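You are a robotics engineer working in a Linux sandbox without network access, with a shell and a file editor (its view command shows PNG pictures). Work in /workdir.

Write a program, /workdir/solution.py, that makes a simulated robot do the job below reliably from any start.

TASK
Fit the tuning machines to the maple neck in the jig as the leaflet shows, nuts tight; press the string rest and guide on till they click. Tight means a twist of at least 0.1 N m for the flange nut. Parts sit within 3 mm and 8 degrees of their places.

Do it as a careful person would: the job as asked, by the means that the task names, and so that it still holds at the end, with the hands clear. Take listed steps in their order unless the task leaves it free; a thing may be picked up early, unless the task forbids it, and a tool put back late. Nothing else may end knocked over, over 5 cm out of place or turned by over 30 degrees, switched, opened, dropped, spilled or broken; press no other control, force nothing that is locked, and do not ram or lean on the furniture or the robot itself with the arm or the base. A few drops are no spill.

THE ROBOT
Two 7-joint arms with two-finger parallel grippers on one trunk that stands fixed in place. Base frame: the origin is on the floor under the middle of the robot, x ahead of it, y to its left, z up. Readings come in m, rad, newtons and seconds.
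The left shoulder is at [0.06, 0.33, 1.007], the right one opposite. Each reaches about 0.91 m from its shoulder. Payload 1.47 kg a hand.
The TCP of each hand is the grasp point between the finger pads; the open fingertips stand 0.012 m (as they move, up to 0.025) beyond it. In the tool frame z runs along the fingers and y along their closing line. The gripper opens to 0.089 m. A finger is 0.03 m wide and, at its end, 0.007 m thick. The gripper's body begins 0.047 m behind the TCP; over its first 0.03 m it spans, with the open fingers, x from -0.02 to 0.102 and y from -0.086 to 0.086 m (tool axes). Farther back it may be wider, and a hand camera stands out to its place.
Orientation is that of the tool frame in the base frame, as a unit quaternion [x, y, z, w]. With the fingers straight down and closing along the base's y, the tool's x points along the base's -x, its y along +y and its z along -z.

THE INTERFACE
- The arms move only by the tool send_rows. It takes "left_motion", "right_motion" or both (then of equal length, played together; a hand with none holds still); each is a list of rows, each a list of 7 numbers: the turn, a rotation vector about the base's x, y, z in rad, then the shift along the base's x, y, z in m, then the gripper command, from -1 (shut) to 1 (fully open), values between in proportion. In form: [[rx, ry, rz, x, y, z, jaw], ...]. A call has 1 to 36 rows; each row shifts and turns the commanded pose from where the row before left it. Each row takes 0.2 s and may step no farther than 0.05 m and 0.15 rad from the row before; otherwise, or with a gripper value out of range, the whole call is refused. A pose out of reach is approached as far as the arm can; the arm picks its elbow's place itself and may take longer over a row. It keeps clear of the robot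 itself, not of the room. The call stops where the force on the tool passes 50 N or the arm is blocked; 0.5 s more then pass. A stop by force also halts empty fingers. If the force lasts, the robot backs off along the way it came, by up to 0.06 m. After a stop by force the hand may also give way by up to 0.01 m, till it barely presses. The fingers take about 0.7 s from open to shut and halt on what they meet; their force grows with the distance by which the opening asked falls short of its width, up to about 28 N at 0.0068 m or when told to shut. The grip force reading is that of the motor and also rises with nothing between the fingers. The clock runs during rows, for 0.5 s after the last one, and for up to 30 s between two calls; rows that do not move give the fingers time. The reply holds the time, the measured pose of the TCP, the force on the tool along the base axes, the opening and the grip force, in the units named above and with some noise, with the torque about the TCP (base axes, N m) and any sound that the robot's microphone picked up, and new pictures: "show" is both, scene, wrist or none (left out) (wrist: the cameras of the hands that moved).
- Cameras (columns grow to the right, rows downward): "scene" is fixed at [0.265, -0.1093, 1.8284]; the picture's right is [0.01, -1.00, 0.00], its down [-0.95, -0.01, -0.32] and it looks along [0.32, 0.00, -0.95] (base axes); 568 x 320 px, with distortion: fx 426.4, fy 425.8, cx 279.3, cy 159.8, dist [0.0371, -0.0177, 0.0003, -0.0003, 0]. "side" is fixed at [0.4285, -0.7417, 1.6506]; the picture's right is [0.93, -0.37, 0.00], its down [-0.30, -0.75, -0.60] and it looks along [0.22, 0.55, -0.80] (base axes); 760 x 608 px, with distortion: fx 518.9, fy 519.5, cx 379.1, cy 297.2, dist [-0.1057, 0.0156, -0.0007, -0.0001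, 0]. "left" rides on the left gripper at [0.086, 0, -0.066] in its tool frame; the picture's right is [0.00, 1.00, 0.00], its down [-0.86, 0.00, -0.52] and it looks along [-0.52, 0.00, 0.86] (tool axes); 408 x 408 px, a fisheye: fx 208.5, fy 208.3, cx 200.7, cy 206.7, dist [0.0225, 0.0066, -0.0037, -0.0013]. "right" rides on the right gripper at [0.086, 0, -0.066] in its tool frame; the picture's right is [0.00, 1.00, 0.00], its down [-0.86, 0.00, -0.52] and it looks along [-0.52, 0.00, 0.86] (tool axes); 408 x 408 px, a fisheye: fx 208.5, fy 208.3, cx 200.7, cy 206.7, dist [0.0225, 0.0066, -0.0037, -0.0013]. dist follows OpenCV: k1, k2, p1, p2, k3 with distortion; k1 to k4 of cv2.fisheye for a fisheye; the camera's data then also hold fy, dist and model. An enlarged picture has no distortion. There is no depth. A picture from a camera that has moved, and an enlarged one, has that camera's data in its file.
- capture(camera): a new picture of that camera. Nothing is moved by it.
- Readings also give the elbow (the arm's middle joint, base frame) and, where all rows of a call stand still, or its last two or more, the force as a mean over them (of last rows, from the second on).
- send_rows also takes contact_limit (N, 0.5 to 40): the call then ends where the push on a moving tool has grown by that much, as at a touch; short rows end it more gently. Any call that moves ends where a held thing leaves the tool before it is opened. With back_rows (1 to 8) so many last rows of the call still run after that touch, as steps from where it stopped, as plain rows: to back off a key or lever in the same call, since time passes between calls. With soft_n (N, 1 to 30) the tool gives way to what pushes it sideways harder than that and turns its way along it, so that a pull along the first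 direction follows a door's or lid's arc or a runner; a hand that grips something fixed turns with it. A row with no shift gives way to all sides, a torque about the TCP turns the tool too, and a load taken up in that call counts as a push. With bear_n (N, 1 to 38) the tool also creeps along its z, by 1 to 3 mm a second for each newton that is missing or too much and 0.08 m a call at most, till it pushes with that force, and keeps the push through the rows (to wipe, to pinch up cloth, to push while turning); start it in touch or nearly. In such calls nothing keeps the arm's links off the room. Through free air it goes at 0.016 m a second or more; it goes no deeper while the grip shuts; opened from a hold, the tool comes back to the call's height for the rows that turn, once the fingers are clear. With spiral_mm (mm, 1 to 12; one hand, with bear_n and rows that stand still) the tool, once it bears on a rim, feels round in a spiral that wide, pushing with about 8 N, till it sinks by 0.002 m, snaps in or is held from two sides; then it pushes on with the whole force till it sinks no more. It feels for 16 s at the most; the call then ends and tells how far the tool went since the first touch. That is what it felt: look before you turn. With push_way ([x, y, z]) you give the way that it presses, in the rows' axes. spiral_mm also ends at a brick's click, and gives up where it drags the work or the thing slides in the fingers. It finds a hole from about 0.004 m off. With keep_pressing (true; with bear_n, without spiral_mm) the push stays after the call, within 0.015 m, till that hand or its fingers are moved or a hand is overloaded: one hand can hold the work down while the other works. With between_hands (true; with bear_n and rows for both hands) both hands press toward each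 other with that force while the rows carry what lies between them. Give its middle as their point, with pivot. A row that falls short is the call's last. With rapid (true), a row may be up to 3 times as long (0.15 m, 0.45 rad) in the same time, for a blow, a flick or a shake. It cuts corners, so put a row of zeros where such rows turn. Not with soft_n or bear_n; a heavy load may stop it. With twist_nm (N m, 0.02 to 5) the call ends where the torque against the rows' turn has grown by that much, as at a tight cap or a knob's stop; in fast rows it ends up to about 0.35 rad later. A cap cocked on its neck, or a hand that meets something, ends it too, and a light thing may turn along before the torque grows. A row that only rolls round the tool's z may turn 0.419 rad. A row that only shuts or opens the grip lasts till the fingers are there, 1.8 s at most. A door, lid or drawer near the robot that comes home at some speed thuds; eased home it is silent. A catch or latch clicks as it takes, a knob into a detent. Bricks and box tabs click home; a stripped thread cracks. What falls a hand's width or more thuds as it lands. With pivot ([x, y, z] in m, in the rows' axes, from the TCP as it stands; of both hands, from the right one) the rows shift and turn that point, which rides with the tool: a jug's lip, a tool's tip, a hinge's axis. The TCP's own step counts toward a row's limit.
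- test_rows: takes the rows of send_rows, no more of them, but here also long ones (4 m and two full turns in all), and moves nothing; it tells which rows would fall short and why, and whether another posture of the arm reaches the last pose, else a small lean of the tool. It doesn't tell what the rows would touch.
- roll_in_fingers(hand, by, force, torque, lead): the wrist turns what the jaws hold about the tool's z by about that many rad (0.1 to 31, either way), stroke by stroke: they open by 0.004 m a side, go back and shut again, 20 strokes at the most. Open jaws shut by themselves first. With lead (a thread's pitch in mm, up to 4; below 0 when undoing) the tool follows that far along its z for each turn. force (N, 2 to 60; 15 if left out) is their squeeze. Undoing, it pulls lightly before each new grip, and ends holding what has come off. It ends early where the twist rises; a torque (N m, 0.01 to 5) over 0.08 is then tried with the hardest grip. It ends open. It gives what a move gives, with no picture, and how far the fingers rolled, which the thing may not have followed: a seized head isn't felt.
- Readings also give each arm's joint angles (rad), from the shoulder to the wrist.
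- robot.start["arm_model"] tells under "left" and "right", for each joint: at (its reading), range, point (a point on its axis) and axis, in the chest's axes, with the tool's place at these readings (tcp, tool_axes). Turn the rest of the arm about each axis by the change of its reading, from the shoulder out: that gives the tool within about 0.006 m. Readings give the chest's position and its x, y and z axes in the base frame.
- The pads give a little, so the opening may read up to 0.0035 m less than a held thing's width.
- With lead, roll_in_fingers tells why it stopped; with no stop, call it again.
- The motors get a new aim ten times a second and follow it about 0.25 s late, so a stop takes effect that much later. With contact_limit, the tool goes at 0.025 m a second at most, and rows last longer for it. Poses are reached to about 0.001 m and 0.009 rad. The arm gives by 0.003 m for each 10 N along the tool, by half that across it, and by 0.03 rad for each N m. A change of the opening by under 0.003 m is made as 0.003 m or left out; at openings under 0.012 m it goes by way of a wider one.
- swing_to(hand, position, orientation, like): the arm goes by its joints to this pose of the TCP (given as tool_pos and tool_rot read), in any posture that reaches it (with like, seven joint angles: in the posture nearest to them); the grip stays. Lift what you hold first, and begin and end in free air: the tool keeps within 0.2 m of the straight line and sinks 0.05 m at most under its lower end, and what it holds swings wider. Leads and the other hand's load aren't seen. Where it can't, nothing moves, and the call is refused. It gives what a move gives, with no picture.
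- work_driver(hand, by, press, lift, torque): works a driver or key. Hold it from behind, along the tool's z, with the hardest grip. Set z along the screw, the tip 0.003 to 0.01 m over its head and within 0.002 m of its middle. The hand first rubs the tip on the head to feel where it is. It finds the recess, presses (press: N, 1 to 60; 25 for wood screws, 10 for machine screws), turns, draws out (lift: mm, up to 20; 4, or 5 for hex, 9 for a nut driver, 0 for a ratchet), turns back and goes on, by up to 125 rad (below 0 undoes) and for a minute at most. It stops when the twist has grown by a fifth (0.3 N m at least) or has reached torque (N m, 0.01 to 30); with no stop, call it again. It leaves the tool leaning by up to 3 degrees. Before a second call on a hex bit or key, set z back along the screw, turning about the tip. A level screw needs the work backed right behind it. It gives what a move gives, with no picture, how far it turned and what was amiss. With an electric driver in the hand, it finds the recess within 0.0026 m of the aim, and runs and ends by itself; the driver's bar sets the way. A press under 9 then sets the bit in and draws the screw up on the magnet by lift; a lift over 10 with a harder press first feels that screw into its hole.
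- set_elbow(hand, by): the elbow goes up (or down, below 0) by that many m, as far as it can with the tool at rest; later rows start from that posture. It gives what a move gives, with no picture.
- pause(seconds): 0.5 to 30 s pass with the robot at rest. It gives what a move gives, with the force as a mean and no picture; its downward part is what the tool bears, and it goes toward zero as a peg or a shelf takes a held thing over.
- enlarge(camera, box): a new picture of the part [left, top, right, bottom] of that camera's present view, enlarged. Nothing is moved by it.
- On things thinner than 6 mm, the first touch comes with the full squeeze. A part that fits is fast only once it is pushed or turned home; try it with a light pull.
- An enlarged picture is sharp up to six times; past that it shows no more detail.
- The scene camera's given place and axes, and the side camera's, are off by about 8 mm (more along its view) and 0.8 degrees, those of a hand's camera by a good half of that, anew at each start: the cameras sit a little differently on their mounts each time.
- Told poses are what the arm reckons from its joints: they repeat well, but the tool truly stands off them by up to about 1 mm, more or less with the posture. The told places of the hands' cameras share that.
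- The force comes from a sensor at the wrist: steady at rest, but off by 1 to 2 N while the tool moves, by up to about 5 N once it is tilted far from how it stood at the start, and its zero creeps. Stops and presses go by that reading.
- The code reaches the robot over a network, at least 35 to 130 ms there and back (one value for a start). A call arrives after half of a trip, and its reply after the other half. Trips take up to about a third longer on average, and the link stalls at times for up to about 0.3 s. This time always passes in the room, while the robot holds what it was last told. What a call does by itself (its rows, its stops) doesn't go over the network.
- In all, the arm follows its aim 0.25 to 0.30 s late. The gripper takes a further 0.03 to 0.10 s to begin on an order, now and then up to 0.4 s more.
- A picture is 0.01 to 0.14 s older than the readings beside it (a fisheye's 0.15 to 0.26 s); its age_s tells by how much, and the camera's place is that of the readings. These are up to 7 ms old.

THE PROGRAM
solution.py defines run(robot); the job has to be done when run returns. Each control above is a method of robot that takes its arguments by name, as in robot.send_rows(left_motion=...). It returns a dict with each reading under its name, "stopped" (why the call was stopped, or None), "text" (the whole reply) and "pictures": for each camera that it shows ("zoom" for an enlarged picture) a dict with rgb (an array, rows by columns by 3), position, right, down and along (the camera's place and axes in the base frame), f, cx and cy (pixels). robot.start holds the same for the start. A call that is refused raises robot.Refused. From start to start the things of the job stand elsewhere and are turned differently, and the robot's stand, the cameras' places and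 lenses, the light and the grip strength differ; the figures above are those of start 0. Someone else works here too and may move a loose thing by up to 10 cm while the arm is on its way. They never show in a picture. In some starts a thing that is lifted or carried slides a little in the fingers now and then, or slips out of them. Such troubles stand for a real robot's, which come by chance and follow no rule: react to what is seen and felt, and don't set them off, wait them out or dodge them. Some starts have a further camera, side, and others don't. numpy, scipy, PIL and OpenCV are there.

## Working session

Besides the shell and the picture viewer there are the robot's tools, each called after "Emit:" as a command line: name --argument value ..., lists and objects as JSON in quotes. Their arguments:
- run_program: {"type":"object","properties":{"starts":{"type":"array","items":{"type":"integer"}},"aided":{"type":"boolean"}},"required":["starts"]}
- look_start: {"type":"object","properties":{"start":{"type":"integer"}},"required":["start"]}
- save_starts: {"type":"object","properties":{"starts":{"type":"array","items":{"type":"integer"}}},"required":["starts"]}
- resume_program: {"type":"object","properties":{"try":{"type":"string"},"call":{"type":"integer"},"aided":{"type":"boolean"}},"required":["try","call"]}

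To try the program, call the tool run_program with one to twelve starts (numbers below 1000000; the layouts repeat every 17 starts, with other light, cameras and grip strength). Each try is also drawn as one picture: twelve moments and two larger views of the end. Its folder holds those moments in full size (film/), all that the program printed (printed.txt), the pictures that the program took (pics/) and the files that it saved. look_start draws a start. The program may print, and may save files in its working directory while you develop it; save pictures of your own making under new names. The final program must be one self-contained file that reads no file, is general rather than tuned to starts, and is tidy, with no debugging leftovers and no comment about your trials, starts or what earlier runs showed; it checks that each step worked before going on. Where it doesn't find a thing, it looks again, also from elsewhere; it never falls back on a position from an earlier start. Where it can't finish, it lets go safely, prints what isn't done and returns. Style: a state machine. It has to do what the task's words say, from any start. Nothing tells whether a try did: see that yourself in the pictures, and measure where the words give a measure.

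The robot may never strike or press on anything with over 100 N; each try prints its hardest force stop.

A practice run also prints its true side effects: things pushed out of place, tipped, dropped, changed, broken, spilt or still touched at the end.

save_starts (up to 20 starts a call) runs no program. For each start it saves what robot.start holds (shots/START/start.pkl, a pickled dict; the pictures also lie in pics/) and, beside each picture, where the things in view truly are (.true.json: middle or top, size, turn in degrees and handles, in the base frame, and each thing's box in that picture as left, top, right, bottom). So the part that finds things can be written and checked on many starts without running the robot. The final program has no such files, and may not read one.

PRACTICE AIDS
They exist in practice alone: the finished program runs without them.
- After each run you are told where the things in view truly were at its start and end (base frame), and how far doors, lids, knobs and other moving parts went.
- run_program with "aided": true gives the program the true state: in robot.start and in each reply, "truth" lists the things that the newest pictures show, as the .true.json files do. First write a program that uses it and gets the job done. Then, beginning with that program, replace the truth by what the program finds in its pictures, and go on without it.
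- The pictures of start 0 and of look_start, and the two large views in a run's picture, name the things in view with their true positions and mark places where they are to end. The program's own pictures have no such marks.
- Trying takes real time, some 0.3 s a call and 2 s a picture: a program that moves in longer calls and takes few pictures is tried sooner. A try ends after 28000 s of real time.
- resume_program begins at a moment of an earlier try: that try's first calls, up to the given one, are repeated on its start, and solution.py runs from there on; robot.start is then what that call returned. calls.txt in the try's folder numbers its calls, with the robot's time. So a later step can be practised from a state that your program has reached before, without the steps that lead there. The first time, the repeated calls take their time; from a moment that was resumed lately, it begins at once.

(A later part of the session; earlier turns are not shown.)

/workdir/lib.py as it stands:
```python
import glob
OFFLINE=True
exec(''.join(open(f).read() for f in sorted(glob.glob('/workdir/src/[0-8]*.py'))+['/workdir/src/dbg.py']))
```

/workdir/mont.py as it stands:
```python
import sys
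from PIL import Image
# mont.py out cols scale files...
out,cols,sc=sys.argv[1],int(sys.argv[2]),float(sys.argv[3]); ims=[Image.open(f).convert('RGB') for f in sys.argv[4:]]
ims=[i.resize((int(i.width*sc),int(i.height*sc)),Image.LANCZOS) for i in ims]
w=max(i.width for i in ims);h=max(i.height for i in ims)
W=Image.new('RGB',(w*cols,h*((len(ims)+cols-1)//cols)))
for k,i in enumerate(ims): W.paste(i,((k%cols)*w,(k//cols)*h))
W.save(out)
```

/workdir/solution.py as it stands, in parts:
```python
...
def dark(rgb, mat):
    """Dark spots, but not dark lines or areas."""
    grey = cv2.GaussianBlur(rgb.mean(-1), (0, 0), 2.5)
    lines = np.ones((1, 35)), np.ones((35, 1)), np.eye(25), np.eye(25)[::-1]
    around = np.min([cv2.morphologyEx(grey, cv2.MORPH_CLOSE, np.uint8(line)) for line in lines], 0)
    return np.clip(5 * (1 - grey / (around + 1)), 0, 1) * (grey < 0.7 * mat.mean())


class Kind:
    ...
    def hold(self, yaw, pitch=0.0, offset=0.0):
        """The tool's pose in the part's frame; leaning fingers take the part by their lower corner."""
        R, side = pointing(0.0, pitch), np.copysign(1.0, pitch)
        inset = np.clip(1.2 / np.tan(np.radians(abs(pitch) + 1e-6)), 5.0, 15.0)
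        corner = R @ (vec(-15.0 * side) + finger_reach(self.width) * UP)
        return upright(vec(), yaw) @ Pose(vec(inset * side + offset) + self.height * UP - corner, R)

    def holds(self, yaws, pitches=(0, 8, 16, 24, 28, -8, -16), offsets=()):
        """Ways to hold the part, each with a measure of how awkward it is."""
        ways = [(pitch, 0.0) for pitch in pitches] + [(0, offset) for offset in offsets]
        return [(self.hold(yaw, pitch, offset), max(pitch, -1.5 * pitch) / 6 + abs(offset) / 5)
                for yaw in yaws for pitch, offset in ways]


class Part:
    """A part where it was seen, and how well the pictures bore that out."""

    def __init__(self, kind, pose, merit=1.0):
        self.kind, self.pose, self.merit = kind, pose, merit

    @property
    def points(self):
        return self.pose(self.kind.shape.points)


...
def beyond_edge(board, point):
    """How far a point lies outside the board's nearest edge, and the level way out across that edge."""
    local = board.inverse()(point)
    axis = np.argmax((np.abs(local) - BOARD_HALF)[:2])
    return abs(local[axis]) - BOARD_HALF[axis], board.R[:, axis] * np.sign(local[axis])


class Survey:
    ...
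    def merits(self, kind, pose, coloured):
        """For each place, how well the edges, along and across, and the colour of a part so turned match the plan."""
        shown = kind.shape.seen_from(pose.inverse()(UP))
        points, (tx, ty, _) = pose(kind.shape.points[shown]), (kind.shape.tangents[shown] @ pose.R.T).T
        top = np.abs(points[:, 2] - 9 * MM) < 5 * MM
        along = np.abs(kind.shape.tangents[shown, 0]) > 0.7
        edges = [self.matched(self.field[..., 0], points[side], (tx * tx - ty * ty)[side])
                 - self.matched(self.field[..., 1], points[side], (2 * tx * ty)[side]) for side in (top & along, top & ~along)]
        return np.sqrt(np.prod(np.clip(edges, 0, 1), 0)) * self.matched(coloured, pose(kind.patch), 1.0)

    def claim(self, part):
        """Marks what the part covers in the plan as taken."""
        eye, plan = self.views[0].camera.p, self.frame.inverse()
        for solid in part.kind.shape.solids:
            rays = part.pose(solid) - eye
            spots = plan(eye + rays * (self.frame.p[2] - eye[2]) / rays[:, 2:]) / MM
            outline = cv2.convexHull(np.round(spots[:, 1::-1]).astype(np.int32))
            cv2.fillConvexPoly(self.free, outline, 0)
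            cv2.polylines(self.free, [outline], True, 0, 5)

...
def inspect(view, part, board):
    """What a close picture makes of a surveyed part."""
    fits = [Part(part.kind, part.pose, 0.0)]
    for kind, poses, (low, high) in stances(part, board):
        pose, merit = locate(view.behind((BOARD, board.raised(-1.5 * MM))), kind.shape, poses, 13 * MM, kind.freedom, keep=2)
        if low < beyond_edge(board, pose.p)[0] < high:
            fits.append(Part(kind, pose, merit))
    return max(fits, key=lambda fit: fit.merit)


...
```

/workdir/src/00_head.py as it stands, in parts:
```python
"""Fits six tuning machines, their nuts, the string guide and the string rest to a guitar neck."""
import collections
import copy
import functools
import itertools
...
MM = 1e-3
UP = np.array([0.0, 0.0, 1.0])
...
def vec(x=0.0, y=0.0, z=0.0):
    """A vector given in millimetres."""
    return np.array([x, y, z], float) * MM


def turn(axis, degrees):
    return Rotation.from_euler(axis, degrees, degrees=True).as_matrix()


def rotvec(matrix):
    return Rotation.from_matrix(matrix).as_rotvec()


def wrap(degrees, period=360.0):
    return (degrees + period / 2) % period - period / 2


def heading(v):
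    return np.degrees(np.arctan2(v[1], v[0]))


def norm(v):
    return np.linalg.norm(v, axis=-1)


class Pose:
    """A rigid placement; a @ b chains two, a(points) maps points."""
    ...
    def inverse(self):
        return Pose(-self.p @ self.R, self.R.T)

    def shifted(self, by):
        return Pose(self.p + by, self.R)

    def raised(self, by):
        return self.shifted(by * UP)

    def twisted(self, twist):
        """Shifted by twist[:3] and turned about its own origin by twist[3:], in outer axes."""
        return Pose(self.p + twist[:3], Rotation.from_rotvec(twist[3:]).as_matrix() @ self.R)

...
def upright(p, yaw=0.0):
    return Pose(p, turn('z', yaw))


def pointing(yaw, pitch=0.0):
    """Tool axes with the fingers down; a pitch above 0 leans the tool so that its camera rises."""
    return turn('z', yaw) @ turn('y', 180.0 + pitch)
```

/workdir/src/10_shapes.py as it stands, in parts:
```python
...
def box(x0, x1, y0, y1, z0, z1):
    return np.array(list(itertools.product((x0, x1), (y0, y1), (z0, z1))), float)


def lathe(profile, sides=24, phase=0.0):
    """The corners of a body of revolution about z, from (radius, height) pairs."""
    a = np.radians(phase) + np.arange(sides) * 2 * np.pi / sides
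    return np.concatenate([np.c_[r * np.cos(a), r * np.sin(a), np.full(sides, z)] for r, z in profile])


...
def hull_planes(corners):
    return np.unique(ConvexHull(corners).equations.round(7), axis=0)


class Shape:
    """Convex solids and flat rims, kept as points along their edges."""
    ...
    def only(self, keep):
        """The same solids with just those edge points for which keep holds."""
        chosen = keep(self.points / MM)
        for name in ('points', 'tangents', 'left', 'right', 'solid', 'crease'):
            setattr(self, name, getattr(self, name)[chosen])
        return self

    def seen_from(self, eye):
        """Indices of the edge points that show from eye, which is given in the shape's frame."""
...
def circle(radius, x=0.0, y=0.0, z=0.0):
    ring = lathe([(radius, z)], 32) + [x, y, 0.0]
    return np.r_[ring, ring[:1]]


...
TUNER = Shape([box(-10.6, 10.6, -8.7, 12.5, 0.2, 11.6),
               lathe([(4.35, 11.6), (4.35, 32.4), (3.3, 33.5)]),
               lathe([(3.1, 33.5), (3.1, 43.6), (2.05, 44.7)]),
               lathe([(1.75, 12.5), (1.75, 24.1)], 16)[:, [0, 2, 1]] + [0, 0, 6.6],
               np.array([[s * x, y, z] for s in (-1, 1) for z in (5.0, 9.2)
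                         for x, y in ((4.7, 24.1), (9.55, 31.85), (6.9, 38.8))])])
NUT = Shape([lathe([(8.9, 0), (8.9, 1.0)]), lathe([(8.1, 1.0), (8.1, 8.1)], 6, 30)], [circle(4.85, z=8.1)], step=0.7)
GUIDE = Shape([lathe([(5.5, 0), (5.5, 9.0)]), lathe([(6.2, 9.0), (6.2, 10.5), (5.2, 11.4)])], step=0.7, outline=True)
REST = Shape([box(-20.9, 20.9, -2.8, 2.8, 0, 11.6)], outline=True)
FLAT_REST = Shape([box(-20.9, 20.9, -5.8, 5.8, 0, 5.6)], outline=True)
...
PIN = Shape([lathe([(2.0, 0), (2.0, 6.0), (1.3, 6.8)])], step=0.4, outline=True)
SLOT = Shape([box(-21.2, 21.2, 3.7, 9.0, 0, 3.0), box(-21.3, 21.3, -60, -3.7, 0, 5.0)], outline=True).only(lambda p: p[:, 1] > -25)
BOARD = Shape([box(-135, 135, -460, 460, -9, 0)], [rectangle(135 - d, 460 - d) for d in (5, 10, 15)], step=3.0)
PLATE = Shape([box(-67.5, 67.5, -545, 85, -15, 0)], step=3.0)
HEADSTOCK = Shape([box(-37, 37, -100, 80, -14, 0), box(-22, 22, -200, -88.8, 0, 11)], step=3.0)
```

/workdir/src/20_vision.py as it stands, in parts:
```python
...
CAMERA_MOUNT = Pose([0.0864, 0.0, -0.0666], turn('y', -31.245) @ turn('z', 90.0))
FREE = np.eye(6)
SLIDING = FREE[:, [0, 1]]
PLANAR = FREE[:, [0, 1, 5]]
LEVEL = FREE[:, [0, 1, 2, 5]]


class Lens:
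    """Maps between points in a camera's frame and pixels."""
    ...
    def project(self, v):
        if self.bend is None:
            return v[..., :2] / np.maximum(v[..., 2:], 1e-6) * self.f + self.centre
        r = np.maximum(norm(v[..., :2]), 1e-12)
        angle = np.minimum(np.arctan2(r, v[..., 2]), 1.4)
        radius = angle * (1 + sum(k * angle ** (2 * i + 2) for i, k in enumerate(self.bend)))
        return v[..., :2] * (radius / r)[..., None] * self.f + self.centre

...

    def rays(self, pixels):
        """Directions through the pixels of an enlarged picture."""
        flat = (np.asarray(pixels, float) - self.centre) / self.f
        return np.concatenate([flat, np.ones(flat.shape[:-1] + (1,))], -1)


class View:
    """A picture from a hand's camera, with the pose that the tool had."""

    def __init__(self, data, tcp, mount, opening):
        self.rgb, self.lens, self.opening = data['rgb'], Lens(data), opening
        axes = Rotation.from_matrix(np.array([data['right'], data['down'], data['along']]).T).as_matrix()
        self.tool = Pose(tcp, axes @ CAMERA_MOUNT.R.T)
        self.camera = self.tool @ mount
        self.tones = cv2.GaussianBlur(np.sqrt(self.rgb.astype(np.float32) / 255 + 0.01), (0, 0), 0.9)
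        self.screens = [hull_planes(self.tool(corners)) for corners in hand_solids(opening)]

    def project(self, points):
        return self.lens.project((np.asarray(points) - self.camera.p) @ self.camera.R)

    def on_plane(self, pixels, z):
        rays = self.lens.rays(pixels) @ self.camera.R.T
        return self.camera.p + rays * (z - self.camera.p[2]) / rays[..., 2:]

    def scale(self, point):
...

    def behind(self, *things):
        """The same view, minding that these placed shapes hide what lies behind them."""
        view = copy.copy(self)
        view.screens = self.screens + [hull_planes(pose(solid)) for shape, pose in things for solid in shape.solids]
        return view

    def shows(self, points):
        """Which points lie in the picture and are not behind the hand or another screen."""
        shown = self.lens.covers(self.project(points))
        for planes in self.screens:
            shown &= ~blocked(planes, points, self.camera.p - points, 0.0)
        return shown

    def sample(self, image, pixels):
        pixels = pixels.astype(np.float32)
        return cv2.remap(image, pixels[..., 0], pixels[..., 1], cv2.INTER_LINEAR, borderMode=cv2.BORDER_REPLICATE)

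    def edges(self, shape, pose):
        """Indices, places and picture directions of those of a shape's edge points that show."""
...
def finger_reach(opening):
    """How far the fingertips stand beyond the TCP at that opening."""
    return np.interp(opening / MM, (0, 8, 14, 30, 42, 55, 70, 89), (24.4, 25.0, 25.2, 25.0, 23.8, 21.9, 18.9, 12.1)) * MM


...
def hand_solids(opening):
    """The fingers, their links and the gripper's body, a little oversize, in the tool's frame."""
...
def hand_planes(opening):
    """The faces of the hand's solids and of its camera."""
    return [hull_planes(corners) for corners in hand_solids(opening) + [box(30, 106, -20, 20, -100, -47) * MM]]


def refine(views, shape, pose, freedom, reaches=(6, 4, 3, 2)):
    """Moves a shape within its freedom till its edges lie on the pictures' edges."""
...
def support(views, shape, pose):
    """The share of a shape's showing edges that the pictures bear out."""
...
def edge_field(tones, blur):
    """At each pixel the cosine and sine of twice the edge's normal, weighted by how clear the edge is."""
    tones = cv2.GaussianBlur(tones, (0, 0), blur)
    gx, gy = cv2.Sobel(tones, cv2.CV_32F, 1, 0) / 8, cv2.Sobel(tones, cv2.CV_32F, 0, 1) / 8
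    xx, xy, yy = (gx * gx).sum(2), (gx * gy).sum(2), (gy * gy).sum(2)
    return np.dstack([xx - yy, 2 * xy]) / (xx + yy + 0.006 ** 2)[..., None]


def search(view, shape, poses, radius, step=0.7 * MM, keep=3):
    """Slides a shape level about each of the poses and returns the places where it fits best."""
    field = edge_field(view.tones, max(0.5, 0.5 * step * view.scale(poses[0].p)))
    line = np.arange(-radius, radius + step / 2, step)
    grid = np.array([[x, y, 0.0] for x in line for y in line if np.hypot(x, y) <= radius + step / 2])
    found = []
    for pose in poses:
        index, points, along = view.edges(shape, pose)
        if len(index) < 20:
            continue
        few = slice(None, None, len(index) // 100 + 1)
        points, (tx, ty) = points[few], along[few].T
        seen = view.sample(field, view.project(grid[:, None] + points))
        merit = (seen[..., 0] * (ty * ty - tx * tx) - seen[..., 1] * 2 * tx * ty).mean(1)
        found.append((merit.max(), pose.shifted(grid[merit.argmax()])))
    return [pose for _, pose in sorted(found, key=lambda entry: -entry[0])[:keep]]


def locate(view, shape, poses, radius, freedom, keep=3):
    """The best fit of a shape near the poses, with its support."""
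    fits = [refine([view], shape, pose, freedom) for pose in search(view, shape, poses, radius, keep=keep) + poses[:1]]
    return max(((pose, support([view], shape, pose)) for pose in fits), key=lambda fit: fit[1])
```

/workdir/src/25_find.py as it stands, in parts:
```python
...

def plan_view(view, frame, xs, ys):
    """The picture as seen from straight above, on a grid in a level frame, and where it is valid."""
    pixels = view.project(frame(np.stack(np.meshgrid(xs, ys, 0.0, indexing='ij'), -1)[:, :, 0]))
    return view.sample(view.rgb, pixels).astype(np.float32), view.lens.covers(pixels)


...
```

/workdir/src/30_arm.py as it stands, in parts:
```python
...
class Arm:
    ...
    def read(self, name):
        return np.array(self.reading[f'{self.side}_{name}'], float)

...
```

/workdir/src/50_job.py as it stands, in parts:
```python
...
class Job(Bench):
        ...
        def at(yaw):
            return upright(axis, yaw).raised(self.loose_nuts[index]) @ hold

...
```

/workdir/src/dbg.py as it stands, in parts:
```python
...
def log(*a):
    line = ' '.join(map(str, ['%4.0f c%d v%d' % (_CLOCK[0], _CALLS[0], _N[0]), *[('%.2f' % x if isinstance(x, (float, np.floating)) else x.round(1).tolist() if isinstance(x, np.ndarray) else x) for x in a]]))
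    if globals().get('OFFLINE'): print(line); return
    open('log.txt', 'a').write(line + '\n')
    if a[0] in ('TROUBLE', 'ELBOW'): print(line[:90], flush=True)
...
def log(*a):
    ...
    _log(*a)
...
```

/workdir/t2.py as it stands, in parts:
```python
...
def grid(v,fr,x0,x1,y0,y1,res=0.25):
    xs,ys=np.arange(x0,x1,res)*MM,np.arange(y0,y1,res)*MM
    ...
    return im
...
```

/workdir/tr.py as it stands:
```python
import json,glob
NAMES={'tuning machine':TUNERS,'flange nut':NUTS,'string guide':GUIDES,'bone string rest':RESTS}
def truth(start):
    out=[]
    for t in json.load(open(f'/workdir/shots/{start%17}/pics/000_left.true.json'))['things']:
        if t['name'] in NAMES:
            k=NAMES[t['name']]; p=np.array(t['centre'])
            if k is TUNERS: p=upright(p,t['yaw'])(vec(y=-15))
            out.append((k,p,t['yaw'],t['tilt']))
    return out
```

```bash
cd /workdir; cut -c1-300 runs/036_start1/log.txt | sed 's/^ *[0-9]* c[0-9]* v[0-9]* //' | tail -n +3
```

```text
J park [13, -17, 5, 130, 2, 67, -1] [25, 333, 1303]
0.33 0.10 0: j1 24 j3 16 y 323 | -60: j1 31 j3 9 y 328 | -90: j1 35 j3 6 y 332 | -120: j1 38 j3 3 y 335 | -150: j1 41 j3 -1 y 338 | 0: j1 24 j3 17 y 322
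J swing 1.2 s miss [ 0.2  0.2 -0.1] [17, -17, 1, 130, 1, 67, -1] [28, 340, 1303]
0.33 0.10 90: j1 17 j3 24 y 316 | 150: j1 8 j3 32 y 306 | 0: j1 27 j3 14 y 326
J swing 1.2 s miss [0.6 0.4 0.4] [15, -17, 3, 130, 1, 66, -1] [26, 337, 1303]
0.33 0.30 0: j1 10 j3 -4 y 352 | -60: j1 21 j3 -16 y 385 | -90: j1 27 j3 -22 y 401
stopped stopped (left hand): the arm was blocked; the commanded pose is now the measured one
J swing 1.0 s miss [ -94.5   92.6 -127.7] [26, -33, -21, 163, -16, 49, -76] [-38, 400, 1279]
ELBOW [-0.033, 0.4251, 1.2731]
stopped stopped in row 1 (left hand): the arm was blocked; the commanded pose is now the measured one
0.33 0.30 90: j1 34 j3 -30 y 425
J swing 2.2 s miss [ 0.4 -0.1  0.1] [18, -17, 1, 130, 0, 67, 0] [28, 340, 1303]
0.45 0.33 0: j1 8 j3 -8 y 333 | -60: j1 11 j3 -11 y 336 | -90: j1 13 j3 -13 y 337 | -120: j1 14 j3 -14 y 338 | -150: j1 16 j3 -16 y 339 | 0: j1 7 j3 -7 y 333
J swing 1.3 s miss [ 0.  -0.1  1.1] [16, -17, 3, 130, 1, 66, -1] [26, 337, 1303]
0.45 0.33 90: j1 -3 j3 4 y 328 | 150: j1 -7 j3 7 y 326 | 0: j1 1 j3 -1 y 330
J swing 1.3 s miss [-0.2 -0.   0.2] [17, -17, 1, 130, 0, 66, 0] [27, 339, 1303]
0.58 0.33 0: j1 7 j3 -8 y 320 | -60: j1 0 j3 0 y 329 | -90: j1 -4 j3 4 y 334 | -120: j1 -8 j3 8 y 339 | -150: j1 -11 j3 12 y 346 | 0: j1 6 j3 -6 y 322
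J swing 1.6 s miss [-0.4  0.3 -0.1] [18, -17, 1, 130, 0, 66, 0] [26, 340, 1303]
0.58 0.33 90: j1 7 j3 -7 y 321 | 150: j1 14 j3 -15 y 309 | 0: j1 -3 j3 4 y 335
J swing 1.5 s miss [-0.6 -0.2 -0.3] [18, -17, 1, 130, 0, 66, 0] [26, 340, 1303]
after [-0.1, 0.1, -0.5]
J r [15, 15, 19, 111, -6, 56, 126] [175, -282, 1277]
J swing 3.4 s miss [ 0.1 -0.2  0.6] [-5, -23, -1, 130, -1, 73, -6] [-5, -325, 1298]
J pitch 0.45 0.2 0 35 [18, -12, 0, 166, 1, -9, -1] [50, 333, 1304]
J pitch 0.45 0.2 0 68 [18, 28, 0, 170, 0, -86, 0] [234, 273, 1242]
J up [17, -3, 1, 138, 0, 45, 0] [94, 318, 1302]
J swing 1.2 s miss [-0.1 -0.6  0.7] [17, -17, 2, 130, 1, 66, -1] [26, 339, 1303]
J pitch 0.55 0.2 0 35 [12, 4, 4, 148, 3, -7, -3] [132, 312, 1295]
J pitch 0.55 0.2 0 68 [10, 29, 5, 154, 0, -70, -2] [244, 293, 1238]
J up [24, 14, -9, 117, 3, 50, -2] [173, 290, 1280]
J swing 1.3 s miss [ 0.3 -0.1  0.2] [18, -17, 0, 130, 0, 66, 0] [28, 340, 1303]
J pitch 0.45 0.2 -40 35 [33, -12, -19, 154, 61, 23, -100] [60, 351, 1304]
J pitch 0.45 0.2 -40 68 [31, -3, -37, 157, 104, 58, -154] [99, 343, 1302]
J up [21, -3, -3, 138, 0, 45, -40] [95, 319, 1302]
J swing 1.5 s miss [0.4 0.1 0. ] [18, -17, 1, 130, 0, 67, 0] [28, 340, 1303]
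J pitch 0.62 0.25 0 35 [11, 13, -2, 135, 4, -3, -3] [175, 310, 1281]
J pitch 0.62 0.25 0 68 [3, 33, 6, 142, 1, -63, -3] [261, 315, 1226]
J up [14, 24, -6, 102, 3, 54, -2] [224, 297, 1253]
J swing 1.6 s miss [-0.8 -0.3  0.1] [19, -17, -1, 131, 0, 66, 0] [26, 342, 1302]
```

```bash
cd /workdir; python3 mont.py pics/m.png 4 0.55 runs/034_start80/v12[6-9].jpg runs/034_start80/v13[0-3].jpg runs/034_start77/v05[6-9].jpg; grep -B8 "c730 v126" runs/034_start75/log.txt | cut -c1-140
```

```text
1328 c664 v120 STATE tighten_nut
1334 c667 v121 nut on post 5 left 0 0.76 <[0.8, 0.6, 6.0] yaw -0.2 tilt 0.0>
1449 c712 v121 finish 2170.97 width 14.10 14.10 [3.9, 9.9, 9.9, 12.9, 15.9, 16.8]
1454 c714 v121 STATE tighten_nut
1454 c714 v121 STATE fit_rest
1460 c721 v125 survey [0, 0, 0, 1, 1]
1468 c723 v126 inspect string rest  0.89 0.71 <[127.6, 230.2, 0.0] yaw 28.3 tilt 0.0>
1478 c727 v126 take string rest width 42.00 winding -41.08 lean 0.00 miss [0.3, 0.3, 0.1]
1486 c730 v126 put down string rest <[40.0, 245.0, 0.0] yaw 45.1 tilt 0.0> [-0.5, 0.0, 0.1]
```

View /workdir/pics/m.png

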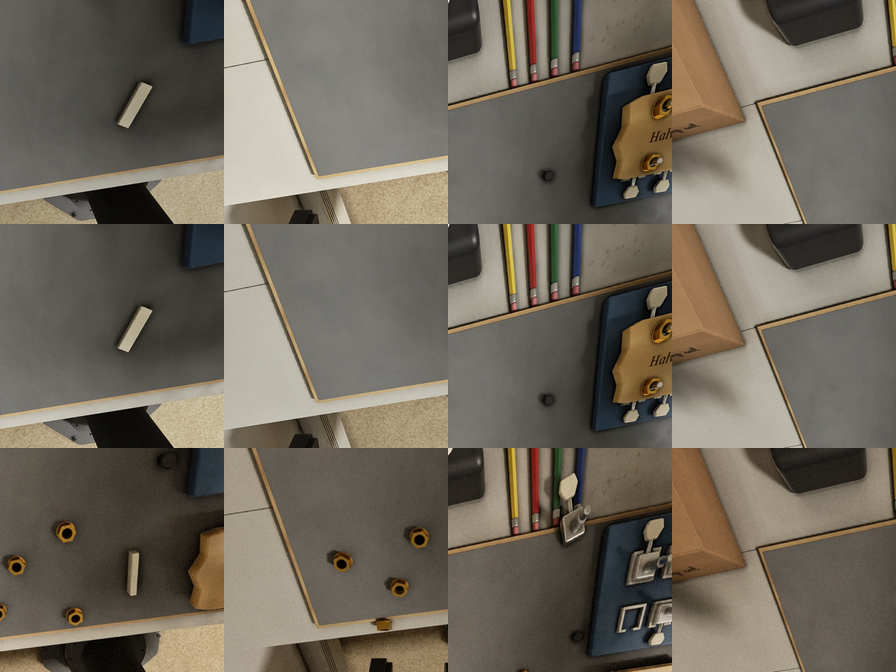

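```bash
cd /workdir; python3 - <<'E'
import re,glob,collections,numpy as np
S=collections.defaultdict(list)
for f in sorted(glob.glob('runs/03[34]_*/log.txt')):
    for l in open(f):
        m=re.search(r'inspect (tuner|nut|string rest flat|string rest|string guide) +([\d.]+) ([\d.]+) .*tilt ([\d.]+)',l)
        if m: S['close '+m[1]+(' lean' if float(m[4])>5 else '')].append(float(m[3])); S['survey '+m[1]].append(float(m[2]))
        m=re.search(r'held (tuner|nut|string rest|string guide) ([\d.]+)',l)
        if m: S['held '+m[1]].append(float(m[2]))
        m=re.search(r' (post|pin|slot|track|neck|nests) ([\d.]+) <',l)
        if m: S[m[1]].append(float(m[2]))
        m=re.search(r'nut on post \d \w+ \d+ ([\d.]+)',l)
        if m: S['nut on post'].append(float(m[1]))
        m=re.search(r'seated (.*)',l)
        if m:
            for e in m[1].split():
                a,b,c=map(float,e.split(':')[1].split('/'))
                S['seated' if a>0.4 and b<2 else 'empty'].append(a)
for k,v in sorted(S.items()): v=np.sort(v); print(k,len(v),v[:7],'med',np.median(v),'max',v[-3:])
E
grep -h "press \|heard snap" runs/03[34]_*/log.txt | grep -A1 "heard snap" | grep press | awk '{print $5, $NF}' | tr '\n' ' '
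```

```text
14 12.7] 18 15.3] 14 12.4] 26 24.1] 18 17.1] 18 16.7] 18 18.1] 26 24.2] 18 15.9] 18 16.8] 18 16.6] 18 15.8] 10 9.1] 32 31.1] 10 8.5] 26 24.4] 10 8.3] 18 17.6] 10 9.4] 26 23.7] 10 7.7] 26 24.9] Traceback (most recent call last):
  File "<stdin>", line 16, in <module>
IndexError: list index out of range
```

```bash
cd /workdir; python3 - <<'E'
from lib import *
for name,shape in (('tuner',TUNER),('nut',NUT),('guide',GUIDE)):
    corners=np.concatenate(shape.solids); planes=hull_planes(corners)
    vols=[ConvexHull(s).volume for s in shape.solids]
    c0=np.average([s.mean(0) for s in shape.solids],0,vols); print(name,c0*1e3)
    seen=set()
    for dz in (0,3e-3) if name=='tuner' else (0,):
        c=c0+dz*UP
        feet=c-(planes[:,:3]@c+planes[:,3])[:,None]*planes[:,:3]
        st=(feet@planes[:,:3].T+planes[:,3]).max(1)<2e-6
        for n in planes[st]:
            up=-n[:3]; tilt=np.degrees(np.arccos(up[2])); roll=90-heading(up)
            key=(round(tilt),round(wrap(roll)) if name=='tuner' else 0)
            if (dz,key) not in seen: seen.add((dz,key)); print('  ',dz,key,'com height %.1f'%(-(n[:3]@c+n[3])*1e3))
E
```

```text
tuner [-0.      5.3438 10.7673]
   0 (90, 90) com height 10.6
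   0 (103, 90) com height 10.5
   0 (90, 0) com height 14.0
   0 (100, 0) com height 14.0
   0 (0, 90) com height 10.6
   0 (136, -180) com height 22.1
   0 (103, -90) com height 10.5
   0 (90, -90) com height 10.6
   0.003 (103, 90) com height 9.8
   0.003 (100, 0) com height 13.5
   0.003 (0, 90) com height 13.6
   0.003 (136, -180) com height 20.0
   0.003 (103, -90) com height 9.8
nut [0.     0.     3.8658]
   0 (105, 0) com height 7.9
   0 (0, 0) com height 3.9
   0 (180, 0) com height 4.2
guide [-0.     -0.      5.9043]
   0 (86, 0) com height 5.9
   0 (0, 0) com height 5.9
   0 (180, 0) com height 5.5
```

```bash
cd /workdir; python3 - <<'E'
import re,glob,collections,numpy as np
S=collections.defaultdict(list)
for f in sorted(glob.glob('runs/034_*/log.txt')):
    for l in open(f):
        m=re.search(r'inspect (tuner|nut|string rest flat|string rest|string guide) +([\d.]+) ([\d.]+) .*tilt ([\d.]+)',l)
        if m: S['close '+m[1]+(' lean' if float(m[4])>5 else '')].append(float(m[3])); S['survey '+m[1]].append(float(m[2]))
        m=re.search(r'held (tuner|nut|string rest|string guide) ([\d.]+)',l)
        if m: S['held '+m[1]].append(float(m[2]))
        m=re.search(r' (post|pin|slot|track|neck|nests) ([\d.]+) <',l)
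        if m: S[m[1]].append(float(m[2]))
        m=re.search(r'nut on post \d \w+ \d+ ([\d.]+)',l)
        if m: S['nut on post'].append(float(m[1]))
        m=re.search(r'seated (.*)',l)
        if m:
            for e in m[1].split():
                a,b,c=map(float,e.split(':')[1].split('/'))
                S['seated' if a>0.4 and b<2 else 'empty'].append(a)
for k,v in sorted(S.items()): v=np.sort(v); print(k,len(v),v[:7],'med',np.median(v),'max',v[-3:])
E
```

```text
close nut 65 [0.07 0.78 0.78 0.8  0.8  0.81 0.81] med 0.84 max [0.89 0.89 0.89]
close nut lean 3 [0.67 0.69 0.71] med 0.69 max [0.67 0.69 0.71]
close string guide 9 [0.78 0.78 0.83 0.83 0.84 0.85 0.86] med 0.84 max [0.86 0.87 0.89]
close string rest 3 [0.71 0.77 0.83] med 0.77 max [0.71 0.77 0.83]
close string rest flat 21 [0.61 0.66 0.69 0.69 0.69 0.69 0.72] med 0.9 max [0.96 0.96 0.97]
close tuner 75 [0.44 0.46 0.46 0.47 0.47 0.48 0.48] med 0.55 max [0.61 0.62 0.63]
empty 180 [0.19 0.19 0.19 0.2  0.2  0.21 0.21] med 0.27 max [0.35 0.39 0.68]
held nut 60 [0.63 0.7  0.7  0.71 0.73 0.73 0.74] med 0.795 max [0.86 0.88 0.88]
held string guide 9 [0.79 0.81 0.83 0.84 0.84 0.84 0.86] med 0.84 max [0.86 0.9  0.97]
held string rest 15 [0.5  0.54 0.6  0.61 0.66 0.67 0.68] med 0.69 max [0.76 0.77 0.85]
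held tuner 75 [0.32 0.4  0.42 0.42 0.43 0.43 0.44] med 0.48 max [0.58 0.59 0.61]
neck 10 [0.55 0.62 0.66 0.69 0.76 0.81 0.81] med 0.785 max [0.82 0.88 0.91]
nests 154 [0.65 0.66 0.67 0.68 0.68 0.68 0.69] med 0.82 max [0.93 0.93 0.93]
nut on post 60 [0.66 0.67 0.67 0.68 0.69 0.69 0.71] med 0.75 max [0.85 0.85 0.86]
pin 9 [0.   0.39 0.81 0.86 0.9  0.92 0.92] med 0.9 max [0.92 0.93 0.94]
post 60 [0.51 0.54 0.56 0.58 0.58 0.58 0.59] med 0.63 max [0.69 0.69 0.97]
seated 240 [0.52 0.53 0.54 0.55 0.55 0.55 0.55] med 0.63 max [0.71 0.71 0.73]
slot 15 [0.7  0.71 0.72 0.73 0.74 0.75 0.75] med 0.76 max [0.83 0.84 0.85]
survey nut 68 [0.32 0.41 0.47 0.62 0.7  0.73 0.74] med 0.82 max [1. 1. 1.]
survey string guide 9 [0.49 0.61 0.62 0.68 0.7  0.75 0.76] med 0.7 max [0.76 0.8  0.8 ]
survey string rest 3 [0.77 0.89 0.89] med 0.89 max [0.77 0.89 0.89]
survey string rest flat 21 [0.69 0.8  0.81 0.82 0.83 0.83 0.83] med 0.86 max [1. 1. 1.]
survey tuner 75 [0.59 0.6  0.6  0.62 0.63 0.64 0.65] med 0.73 max [0.77 0.77 0.77]
track 50 [0.71 0.73 0.73 0.74 0.75 0.75 0.76] med 0.84 max [0.9  0.9  0.91]
```

```bash
cd /workdir; cp -r src src_v1; python3 - <<'E'
import re
p='src/00_head.py'; s=open(p).read()
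s=s.replace("import collections\nimport copy\n","import contextlib\nimport copy\n")
s=s.replace('''def wrap(degrees''','''def angle_between(a, b):
    """The turn from one set of axes to another, in degrees."""
    return np.degrees(norm(rotvec(b @ a.T)))


def wrap(degrees''')
open(p,'w').write(s)

p='src/10_shapes.py'; s=open(p).read()
s=s.replace('''SLOT = Shape([box(-21.2, 21.2, 3.7, 9.0, 0, 3.0), box(-21.3, 21.3, -60, -3.7, 0, 5.0)], outline=True).only(lambda p: p[:, 1] > -25)''',
'''SLOT = Shape([box(-21.2, 21.2, 3.7, 9.0, 0, 3.0), box(-21.3, 21.3, -60, -3.7, 0, 5.0)],
             outline=True).only(lambda points: points[:, 1] > -25)''')
open(p,'w').write(s.rstrip('\n')+'\n\n\n')

p='src/20_vision.py'; s=open(p).read()
s=s.replace('''LEVEL = FREE[:, [0, 1, 2, 5]]
''','''LEVEL = FREE[:, [0, 1, 2, 5]]
TUMBLING = FREE[:, [0, 1, 3, 4, 5]]
SWIVELLING = FREE[:, [5]]
''')
s=s.replace('''        self.tool = Pose(tcp, axes @ CAMERA_MOUNT.R.T)''','''        self.tool = Pose(tcp, axes @ CAMERA_MOUNT.R.T)''')
s=s.replace('''    def on_plane(self, pixels, z):
        rays = self.lens.rays(pixels) @ self.camera.R.T
        return self.camera.p + rays * (z - self.camera.p[2]) / rays[..., 2:]
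''','''    def cast(self, points, z):
        """Where the lines of sight through the points meet that height."""
        rays = points - self.camera.p
        return self.camera.p + rays * (z - self.camera.p[2]) / rays[..., 2:]
''')
s=s.replace('''
    def rays(self, pixels):
        """Directions through the pixels of an enlarged picture."""
        flat = (np.asarray(pixels, float) - self.centre) / self.f
        return np.concatenate([flat, np.ones(flat.shape[:-1] + (1,))], -1)
''','')
s=s.replace('''    def behind(self, *things):
        """The same view, minding that these placed shapes hide what lies behind them."""
        view = copy.copy(self)
        view.screens = self.screens + [hull_planes(pose(solid)) for shape, pose in things for solid in shape.solids]
        return view
''','''    def behind(self, *things):
        """The same view, minding that these placed shapes hide what lies behind them."""
        view = copy.copy(self)
        view.screens = self.screens + [hull_planes(pose(solid)) for shape, pose in things for solid in shape.solids]
        return view

    def without(self, *things):
        """The same view with these placed shapes painted out."""
        view, kept = copy.copy(self), np.ones(self.tones.shape[:2], np.float32)
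        for shape, pose in things:
            for solid in shape.solids:
                cover(kept, self.project(pose(solid)), 9)
        around = cv2.GaussianBlur(self.tones * kept[..., None], (0, 0), 12)
        around /= cv2.GaussianBlur(kept, (0, 0), 12)[..., None] + 1e-6
        share = cv2.GaussianBlur(kept, (0, 0), 2)[..., None]
        view.tones = share * self.tones + (1 - share) * around
        return view
''')
s=s.replace('''class View:''','''def cover(mask, pixels, border):
    """Clears the convex patch that the pixels span in a mask, with a border round it."""
    outline = cv2.convexHull(np.round(pixels.clip(-9999, 9999)).astype(np.int32))
    cv2.fillConvexPoly(mask, outline, 0)
    cv2.polylines(mask, [outline], True, 0, border)


class View:''')
s=s.replace('''    """The faces of the hand's solids and of its camera."""
    return [hull_planes(corners) for corners in hand_solids(opening) + [box(30, 106, -20, 20, -100, -47) * MM]]''',
'''    """The faces of the hand's solids, of its camera and of the wrist."""
    camera, wrist = box(30, 106, -20, 20, -100, -47) * MM, box(-48, 48, -48, 48, -290, -100) * MM
    return [hull_planes(corners) for corners in hand_solids(opening) + [camera, wrist]]''')
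s=s.replace("self.rgb, self.lens, self.opening = data['rgb'], Lens(data), opening","self.rgb, self.lens = data['rgb'], Lens(data)")
open(p,'w').write(s.rstrip('\n')+'\n\n\n')
E
cat > src/27_parts.py <<'E'
# ---------------------------------------------------------------- loose parts

BOARD_HALF = vec(135, 460, 0)
BOARD_THICKNESS = 9 * MM
FLANGE_RADIUS = 8.9 * MM


def brass(rgb, mat):
    red, green, blue = np.moveaxis(rgb / mat, -1, 0)
    return (red - blue > 0.4 * (red + blue)) & (green < 0.85 * red) & (green > 0.4 * red)


def pale(rgb, mat):
    ratio = rgb / mat
    return (ratio.min(-1) > 1.25) & (ratio.min(-1) > 0.7 * ratio.max(-1))


def dark(rgb, mat):
    """Dark spots, but not dark lines or areas."""
    grey = cv2.GaussianBlur(rgb.mean(-1), (0, 0), 2.5)
    lines = np.ones((1, 35)), np.ones((35, 1)), np.eye(25), np.eye(25)[::-1]
    around = np.min([cv2.morphologyEx(grey, cv2.MORPH_CLOSE, np.uint8(line)) for line in lines], 0)
    return np.clip(5 * (1 - grey / (around + 1)), 0, 1) * (grey < 0.75 * mat.mean(-1))


class Kind:
    """A sort of part, with lengths given in millimetres.

    width, opening, height: what the jaws close on, how far they open for it and how high their tips stay.
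    period: the turn about z after which it looks the same; 0 for a round part.
    colour, patch: a test for a telling colour, and points of its top that have it.
    least, sure: how well a survey and a close picture must bear it out.
    lies, waist: the tilts and rolls at which it rests when it has fallen over, and where on its axis to take it then.
    """

    def __init__(self, name, shape, width, opening, height=0.0, period=360, colour=None, patch=(),
                 least=1.0, sure=1.0, lies=(), waist=0.0):
        self.name, self.shape, self.period = name, shape, period
        self.width, self.opening, self.height = width * MM, opening * MM, height * MM
        self.colour, self.patch, self.least, self.sure = colour, np.array(patch, float) * MM, least, sure
        self.lies, self.waist = lies, waist * MM
        self.freedom = PLANAR if period else SLIDING
        self.middle = (shape.points.min(0) + shape.points.max(0)) / 2
        self.radius = norm(shape.points - self.middle).max()

    def hold(self, yaw, pitch=0.0, offset=0.0):
        """The tool's pose in the part's frame; leaning fingers take the part by their lower corner."""
        R, side = pointing(0.0, pitch), np.copysign(1.0, pitch)
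        inset = np.clip(1.2 / np.tan(np.radians(abs(pitch) + 1e-6)), 5.0, 15.0)
        corner = R @ (vec(-15.0 * side) + finger_reach(self.width) * UP)
        return upright(vec(), yaw) @ Pose(vec(inset * side + offset) + self.height * UP - corner, R)

    def holds(self, yaws, pitches=(0, 8, 16, 24, 28, -8, -16), offsets=()):
        """Ways to hold the part, each with a measure of how awkward it is."""
        ways = [(pitch, 0.0) for pitch in pitches] + [(0, offset) for offset in offsets]
        return [(self.hold(yaw, pitch, offset), max(pitch, -1.5 * pitch) / 6 + abs(offset) / 5)
                for yaw in yaws for pitch, offset in ways]

    def resting(self, spot, R):
        """The pose in which the part, so turned, rests on a spot."""
        return Pose(spot - min(0.0, (self.shape.points @ R[2]).min()) * UP, R)


class Part:
    """A part where it was seen, and how well the pictures bore that out."""

    def __init__(self, kind, pose, merit=1.0):
        self.kind, self.pose, self.merit = kind, pose, merit

    @property
    def points(self):
        return self.pose(self.kind.shape.points)

    @property
    def placed(self):
        return self.kind.shape, self.pose

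    @property
    def toppled(self):
        return self.pose.tilt > 60.0


BAR = [(x, 0, 5) for x in range(-17, 18, 4)]
TUNERS = Kind('tuner', TUNER, 8.7, 18, 13.0, 360, pale, [(x, y, 9) for x in (-4, 4) for y in (28, 35)], 0.5, 0.42,
              lies=[(90, 90), (90, -90), (103, 90), (103, -90), (95, 0), (136, 180)], waist=18)
NUTS = Kind('nut', NUT, 13.9, 23, 2.3, 60, brass, lathe([(6.2, 8)], 12), 0.28, 0.6,
            lies=[(105, 0), (180, 0)], waist=5)
GUIDES = Kind('string guide', GUIDE, 12.5, 22, 2.3, 0, dark, lathe([(4, 11)], 8), 0.3, 0.65,
              lies=[(86, 0), (180, 0)], waist=5)
RESTS = Kind('string rest', REST, 6.1, 18, 7.0, 180, pale, BAR, 0.6, 0.5)
FLAT_RESTS = Kind('string rest', FLAT_REST, 42.0, 52, 2.0, 180, pale, BAR, 0.6, 0.5)
NECKS = Kind('neck', HEADSTOCK, 47.6, 68)


def beyond_edge(board, point):
    """How far a point lies outside the board's nearest edge, and the level way out across that edge."""
    local = board.inverse()(point)
    axis = np.argmax((np.abs(local) - BOARD_HALF)[:2])
    return abs(local[axis]) - BOARD_HALF[axis], board.R[:, axis] * np.sign(local[axis])


class Survey:
    """Pictures taken from one place, joined to a plan of the board's end at the height of the parts' tops."""

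    def __init__(self, views, board):
        self.views, self.frame = views, board @ Pose(vec(-175, 185, 9))
        xs, ys = np.arange(365) * MM, np.arange(325) * MM
        self.rgb, self.free = np.zeros((len(xs), len(ys), 3), np.float32), np.zeros((len(xs), len(ys)), np.uint8)
        for view in views:
            rgb, valid = plan_view(view, self.frame, xs, ys)
            self.rgb[valid], self.free[valid] = rgb[valid], 1
        self.field = edge_field(np.sqrt(self.rgb / 255 + 0.01), 1.0) * cv2.erode(self.free, np.ones((7, 7)))[..., None]
        self.beyond = (np.abs((board.inverse() @ self.frame)(grid(xs, ys))) - BOARD_HALF)[..., :2].max(-1)
        on_mat = (self.beyond < -3 * MM) & (self.free > 0)
        mat = np.where(on_mat[..., None], self.rgb, np.median(self.rgb[on_mat], 0))
        self.mat = cv2.medianBlur(mat.astype(np.uint8), 71) + 1.0

    def matched(self, image, points, weights):
        """The weighted mean of the image at the points, for every shift of them."""
        stencil = np.zeros((91, 91), np.float32)
        np.add.at(stencil, tuple(np.round(points[:, :2] / MM).astype(int).T + 45), weights / len(points))
        return cv2.filter2D(image.astype(np.float32), -1, stencil, borderType=cv2.BORDER_CONSTANT)

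    def merits(self, kind, pose, coloured):
        """For each place, how well the edges, along and across, and the colour of a part so turned match the plan."""
        shown = kind.shape.seen_from(pose.inverse()(UP))
        points, (tx, ty, _) = pose(kind.shape.points[shown]), (kind.shape.tangents[shown] @ pose.R.T).T
        top = np.abs(points[:, 2] - 9 * MM) < 5 * MM
        along = np.abs(kind.shape.tangents[shown, 0]) > 0.7
        edges = [self.matched(self.field[..., 0], points[side], (tx * tx - ty * ty)[side])
                 - self.matched(self.field[..., 1], points[side], (2 * tx * ty)[side])
                 for side in (top & along, top & ~along)]
        return np.sqrt(np.prod(np.clip(edges, 0, 1), 0)) * self.matched(coloured, pose(kind.patch), 1.0)

    def claim(self, part):
        """Marks what the part covers in the plan as taken."""
        for solid in part.kind.shape.solids:
            spots = self.frame.inverse()(self.views[0].cast(part.pose(solid), self.frame.p[2])) / MM
            cover(self.free, spots[:, 1::-1], 5)

    def find(self, kinds, count, strictness=1.0):
        """Up to so many parts of these kinds, on or close by the board, the clearest first."""
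        if count <= 0:
            return []
        coloured = kinds[0].colour(self.rgb, self.mat) * self.free
        trials = [(kind, upright(vec(), yaw)) for kind in kinds for yaw in range(0, kind.period or 1, 6)]
        merits = np.array([self.merits(kind, pose, coloured) for kind, pose in trials])
        best, which, parts = merits.max(0) * (self.beyond < 18 * MM), merits.argmax(0), []
        while len(parts) < count:
            i, j = np.unravel_index(best.argmax(), best.shape)
            kind, pose = trials[which[i, j]]
            if best[i, j] < strictness * kind.least:
                break
            pose = refine(self.views, kind.shape, self.frame @ Pose(vec(i, j, -9), pose.R), kind.freedom)
            parts.append(Part(kind, pose, best[i, j]))
            self.claim(parts[-1])
            cv2.circle(best, (int(j), int(i)), 12, 0.0, -1)
            best *= self.free
        return parts


def changes(before, after, frame):
    """The spots of a level plan at which the later picture shows something new, each with its size."""
    xs, ys = np.arange(-0.16, 0.3, 2 * MM), np.arange(-0.06, 0.56, 2 * MM)
    old, new = (np.sqrt(plan_view(view, frame, xs, ys)[0] / 255 + 0.01) for view in (before, after))
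    near = np.ones((3, 3))
    differs = np.maximum(new - cv2.dilate(old, near), cv2.erode(old, near) - new).max(-1) > 0.05
    has_edges = cv2.morphologyEx(new, cv2.MORPH_GRADIENT, np.ones((5, 5))).max(-1) > 0.1
    points = frame(grid(xs, ys))[differs & has_edges]
    points, spots = points[before.shows(points) & after.shows(points)], []
    while len(points) and len(spots) < 8:
        trials = points[::len(points) // 500 + 1]
        close = norm(points - trials[:, None]) < 14 * MM
        patch = points[close[close.sum(1).argmax()]]
        spots.append((len(patch), patch.mean(0)))
        points = points[norm(points - patch.mean(0)) > 28 * MM]
    return spots


def stances(part, board):
    """The ways in which a surveyed part may stand: kind, trial poses and their range beyond the board's edge."""
    beyond, out = beyond_edge(board, part.pose.p)
    for kind in (RESTS, FLAT_RESTS) if part.kind in (RESTS, FLAT_RESTS) else (part.kind,):
        yaws = {0: [0], 60: range(0, 60, 10)}.get(kind.period, (-5, 0, 5))
        poses = [part.pose @ upright(vec(), yaw) for yaw in yaws]
        yield kind, poses, (-np.inf, 2 * MM)
        if beyond > -8 * MM:
            yield kind, [pose.raised(-BOARD_THICKNESS) for pose in poses], (4 * MM, np.inf)
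        if beyond > -8 * MM and kind is NUTS:
            for tilt in np.radians((31, 37, 43, 49, 55)):
                lean = np.r_[(FLANGE_RADIUS * np.sin(tilt) - BOARD_THICKNESS) * UP, np.cross(UP, out) * tilt]
                yield kind, [pose.twisted(lean) for pose in poses], (-3 * MM, 11 * MM)


def inspect(view, part, board):
    """What a close picture makes of a surveyed part."""
    view, fits = view.behind((BOARD, board.raised(-1.5 * MM))), [Part(part.kind, part.pose, 0.0)]
    for kind, poses, (low, high) in stances(part, board):
        pose, merit = locate(view, kind.shape, poses, 13 * MM, kind.freedom, keep=2)
        if low < beyond_edge(board, pose.p)[0] < high:
            fits.append(Part(kind, pose, merit))
    return max(fits, key=lambda fit: fit.merit)


def identify(view, kind, spot):
    """The best fit, near a spot, of a part that may stand or lie in any way."""
    fits = []
    for tilt, roll in [(0, 0), *kind.lies]:
        yaws = range(0, (kind.period or 1) if tilt % 180 == 0 else 360, 10)
        turns = [turn('z', yaw) @ turn('x', tilt) @ turn('z', roll) for yaw in yaws]
        poses = [kind.resting(spot - R @ kind.middle * [1, 1, 0], R) for R in turns]
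        freedom = TUMBLING if kind is TUNERS else PLANAR
        fits.append(Part(kind, *locate(view, kind.shape, poses, 28 * MM, freedom, step=MM)))
        log('  lie', tilt, roll, fits[-1].merit, fits[-1].pose)
    return max(fits, key=lambda fit: fit.merit + 0.1 * (not fit.toppled))


E
python3 - <<'E'
p='/workdir/src/25_find.py'; s=open(p).read()
s=s.replace('''def plan_view(view, frame, xs, ys):''','''def grid(xs, ys):
    return np.stack(np.meshgrid(xs, ys, 0.0, indexing='ij'), -1)[:, :, 0]


def plan_view(view, frame, xs, ys):''')
s=s.replace("frame(np.stack(np.meshgrid(xs, ys, 0.0, indexing='ij'), -1)[:, :, 0])","frame(grid(xs, ys))")
open(p,'w').write(s)
p='/workdir/src/20_vision.py'; s=open(p).read()
s=s.replace("def search(view, shape, poses, radius, step=0.7 * MM, keep=3):","def search(view, shape, poses, radius, step, keep):")
s=s.replace("    grid = np.array([[x, y, 0.0] for x in line","    shifts = np.array([[x, y, 0.0] for x in line").replace("view.project(grid[:, None] + points)","view.project(shifts[:, None] + points)").replace("pose.shifted(grid[merit.argmax()])","pose.shifted(shifts[merit.argmax()])")
s=s.replace('''def locate(view, shape, poses, radius, freedom, keep=3):
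    """The best fit of a shape near the poses, with its support."""
    fits = [refine([view], shape, pose, freedom) for pose in search(view, shape, poses, radius, keep=keep) + poses[:1]]''',
'''def locate(view, shape, poses, radius, freedom, step=0.7 * MM, keep=3):
    """The best fit of a shape near the poses, with its support."""
    fits = [refine([view], shape, pose, freedom) for pose in search(view, shape, poses, radius, step, keep) + poses[:1]]''')
open(p,'w').write(s)
E
cat t3.py
```

```text
exec(open('lib.py').read()); exec(open('tr.py').read())
for k in (TUNERS,NUTS,RESTS,GUIDES): k.least=0.15
for st in (34, 35, 36, 37, 38, 40, 41, 42, 43, 46, 49, 50):
    V=[load(32,n,st) for n in range(16,20)]
    p,R,_=pickle.load(open(f'runs/032_start{st}/board.pkl','rb')); b=Pose(p,R)
    t0=time.time()
    S=Survey(V,b,vec(-165,185,0),vec(330,305,0)); T=truth(st); out=''
    for k,n in ((TUNERS,6),(NUTS,6),(RESTS,1),(GUIDES,1)):
        F=S.find(k,n); free=S.free.copy(); F+=S.find(k,2); S.free=free; s=''
        for f in F[max(0,n-2):]:
            d=min(norm((f.pose.p-t[1])[:2]) for t in T if t[0] is k)*1e3
            s+=(' %.2f/%.2f'%(f.merit,support(V,k.shape,f.pose)))+('(%.0f)'%d if d<8 else 'X')
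        out+=' |'+s
    print(st,out)
```

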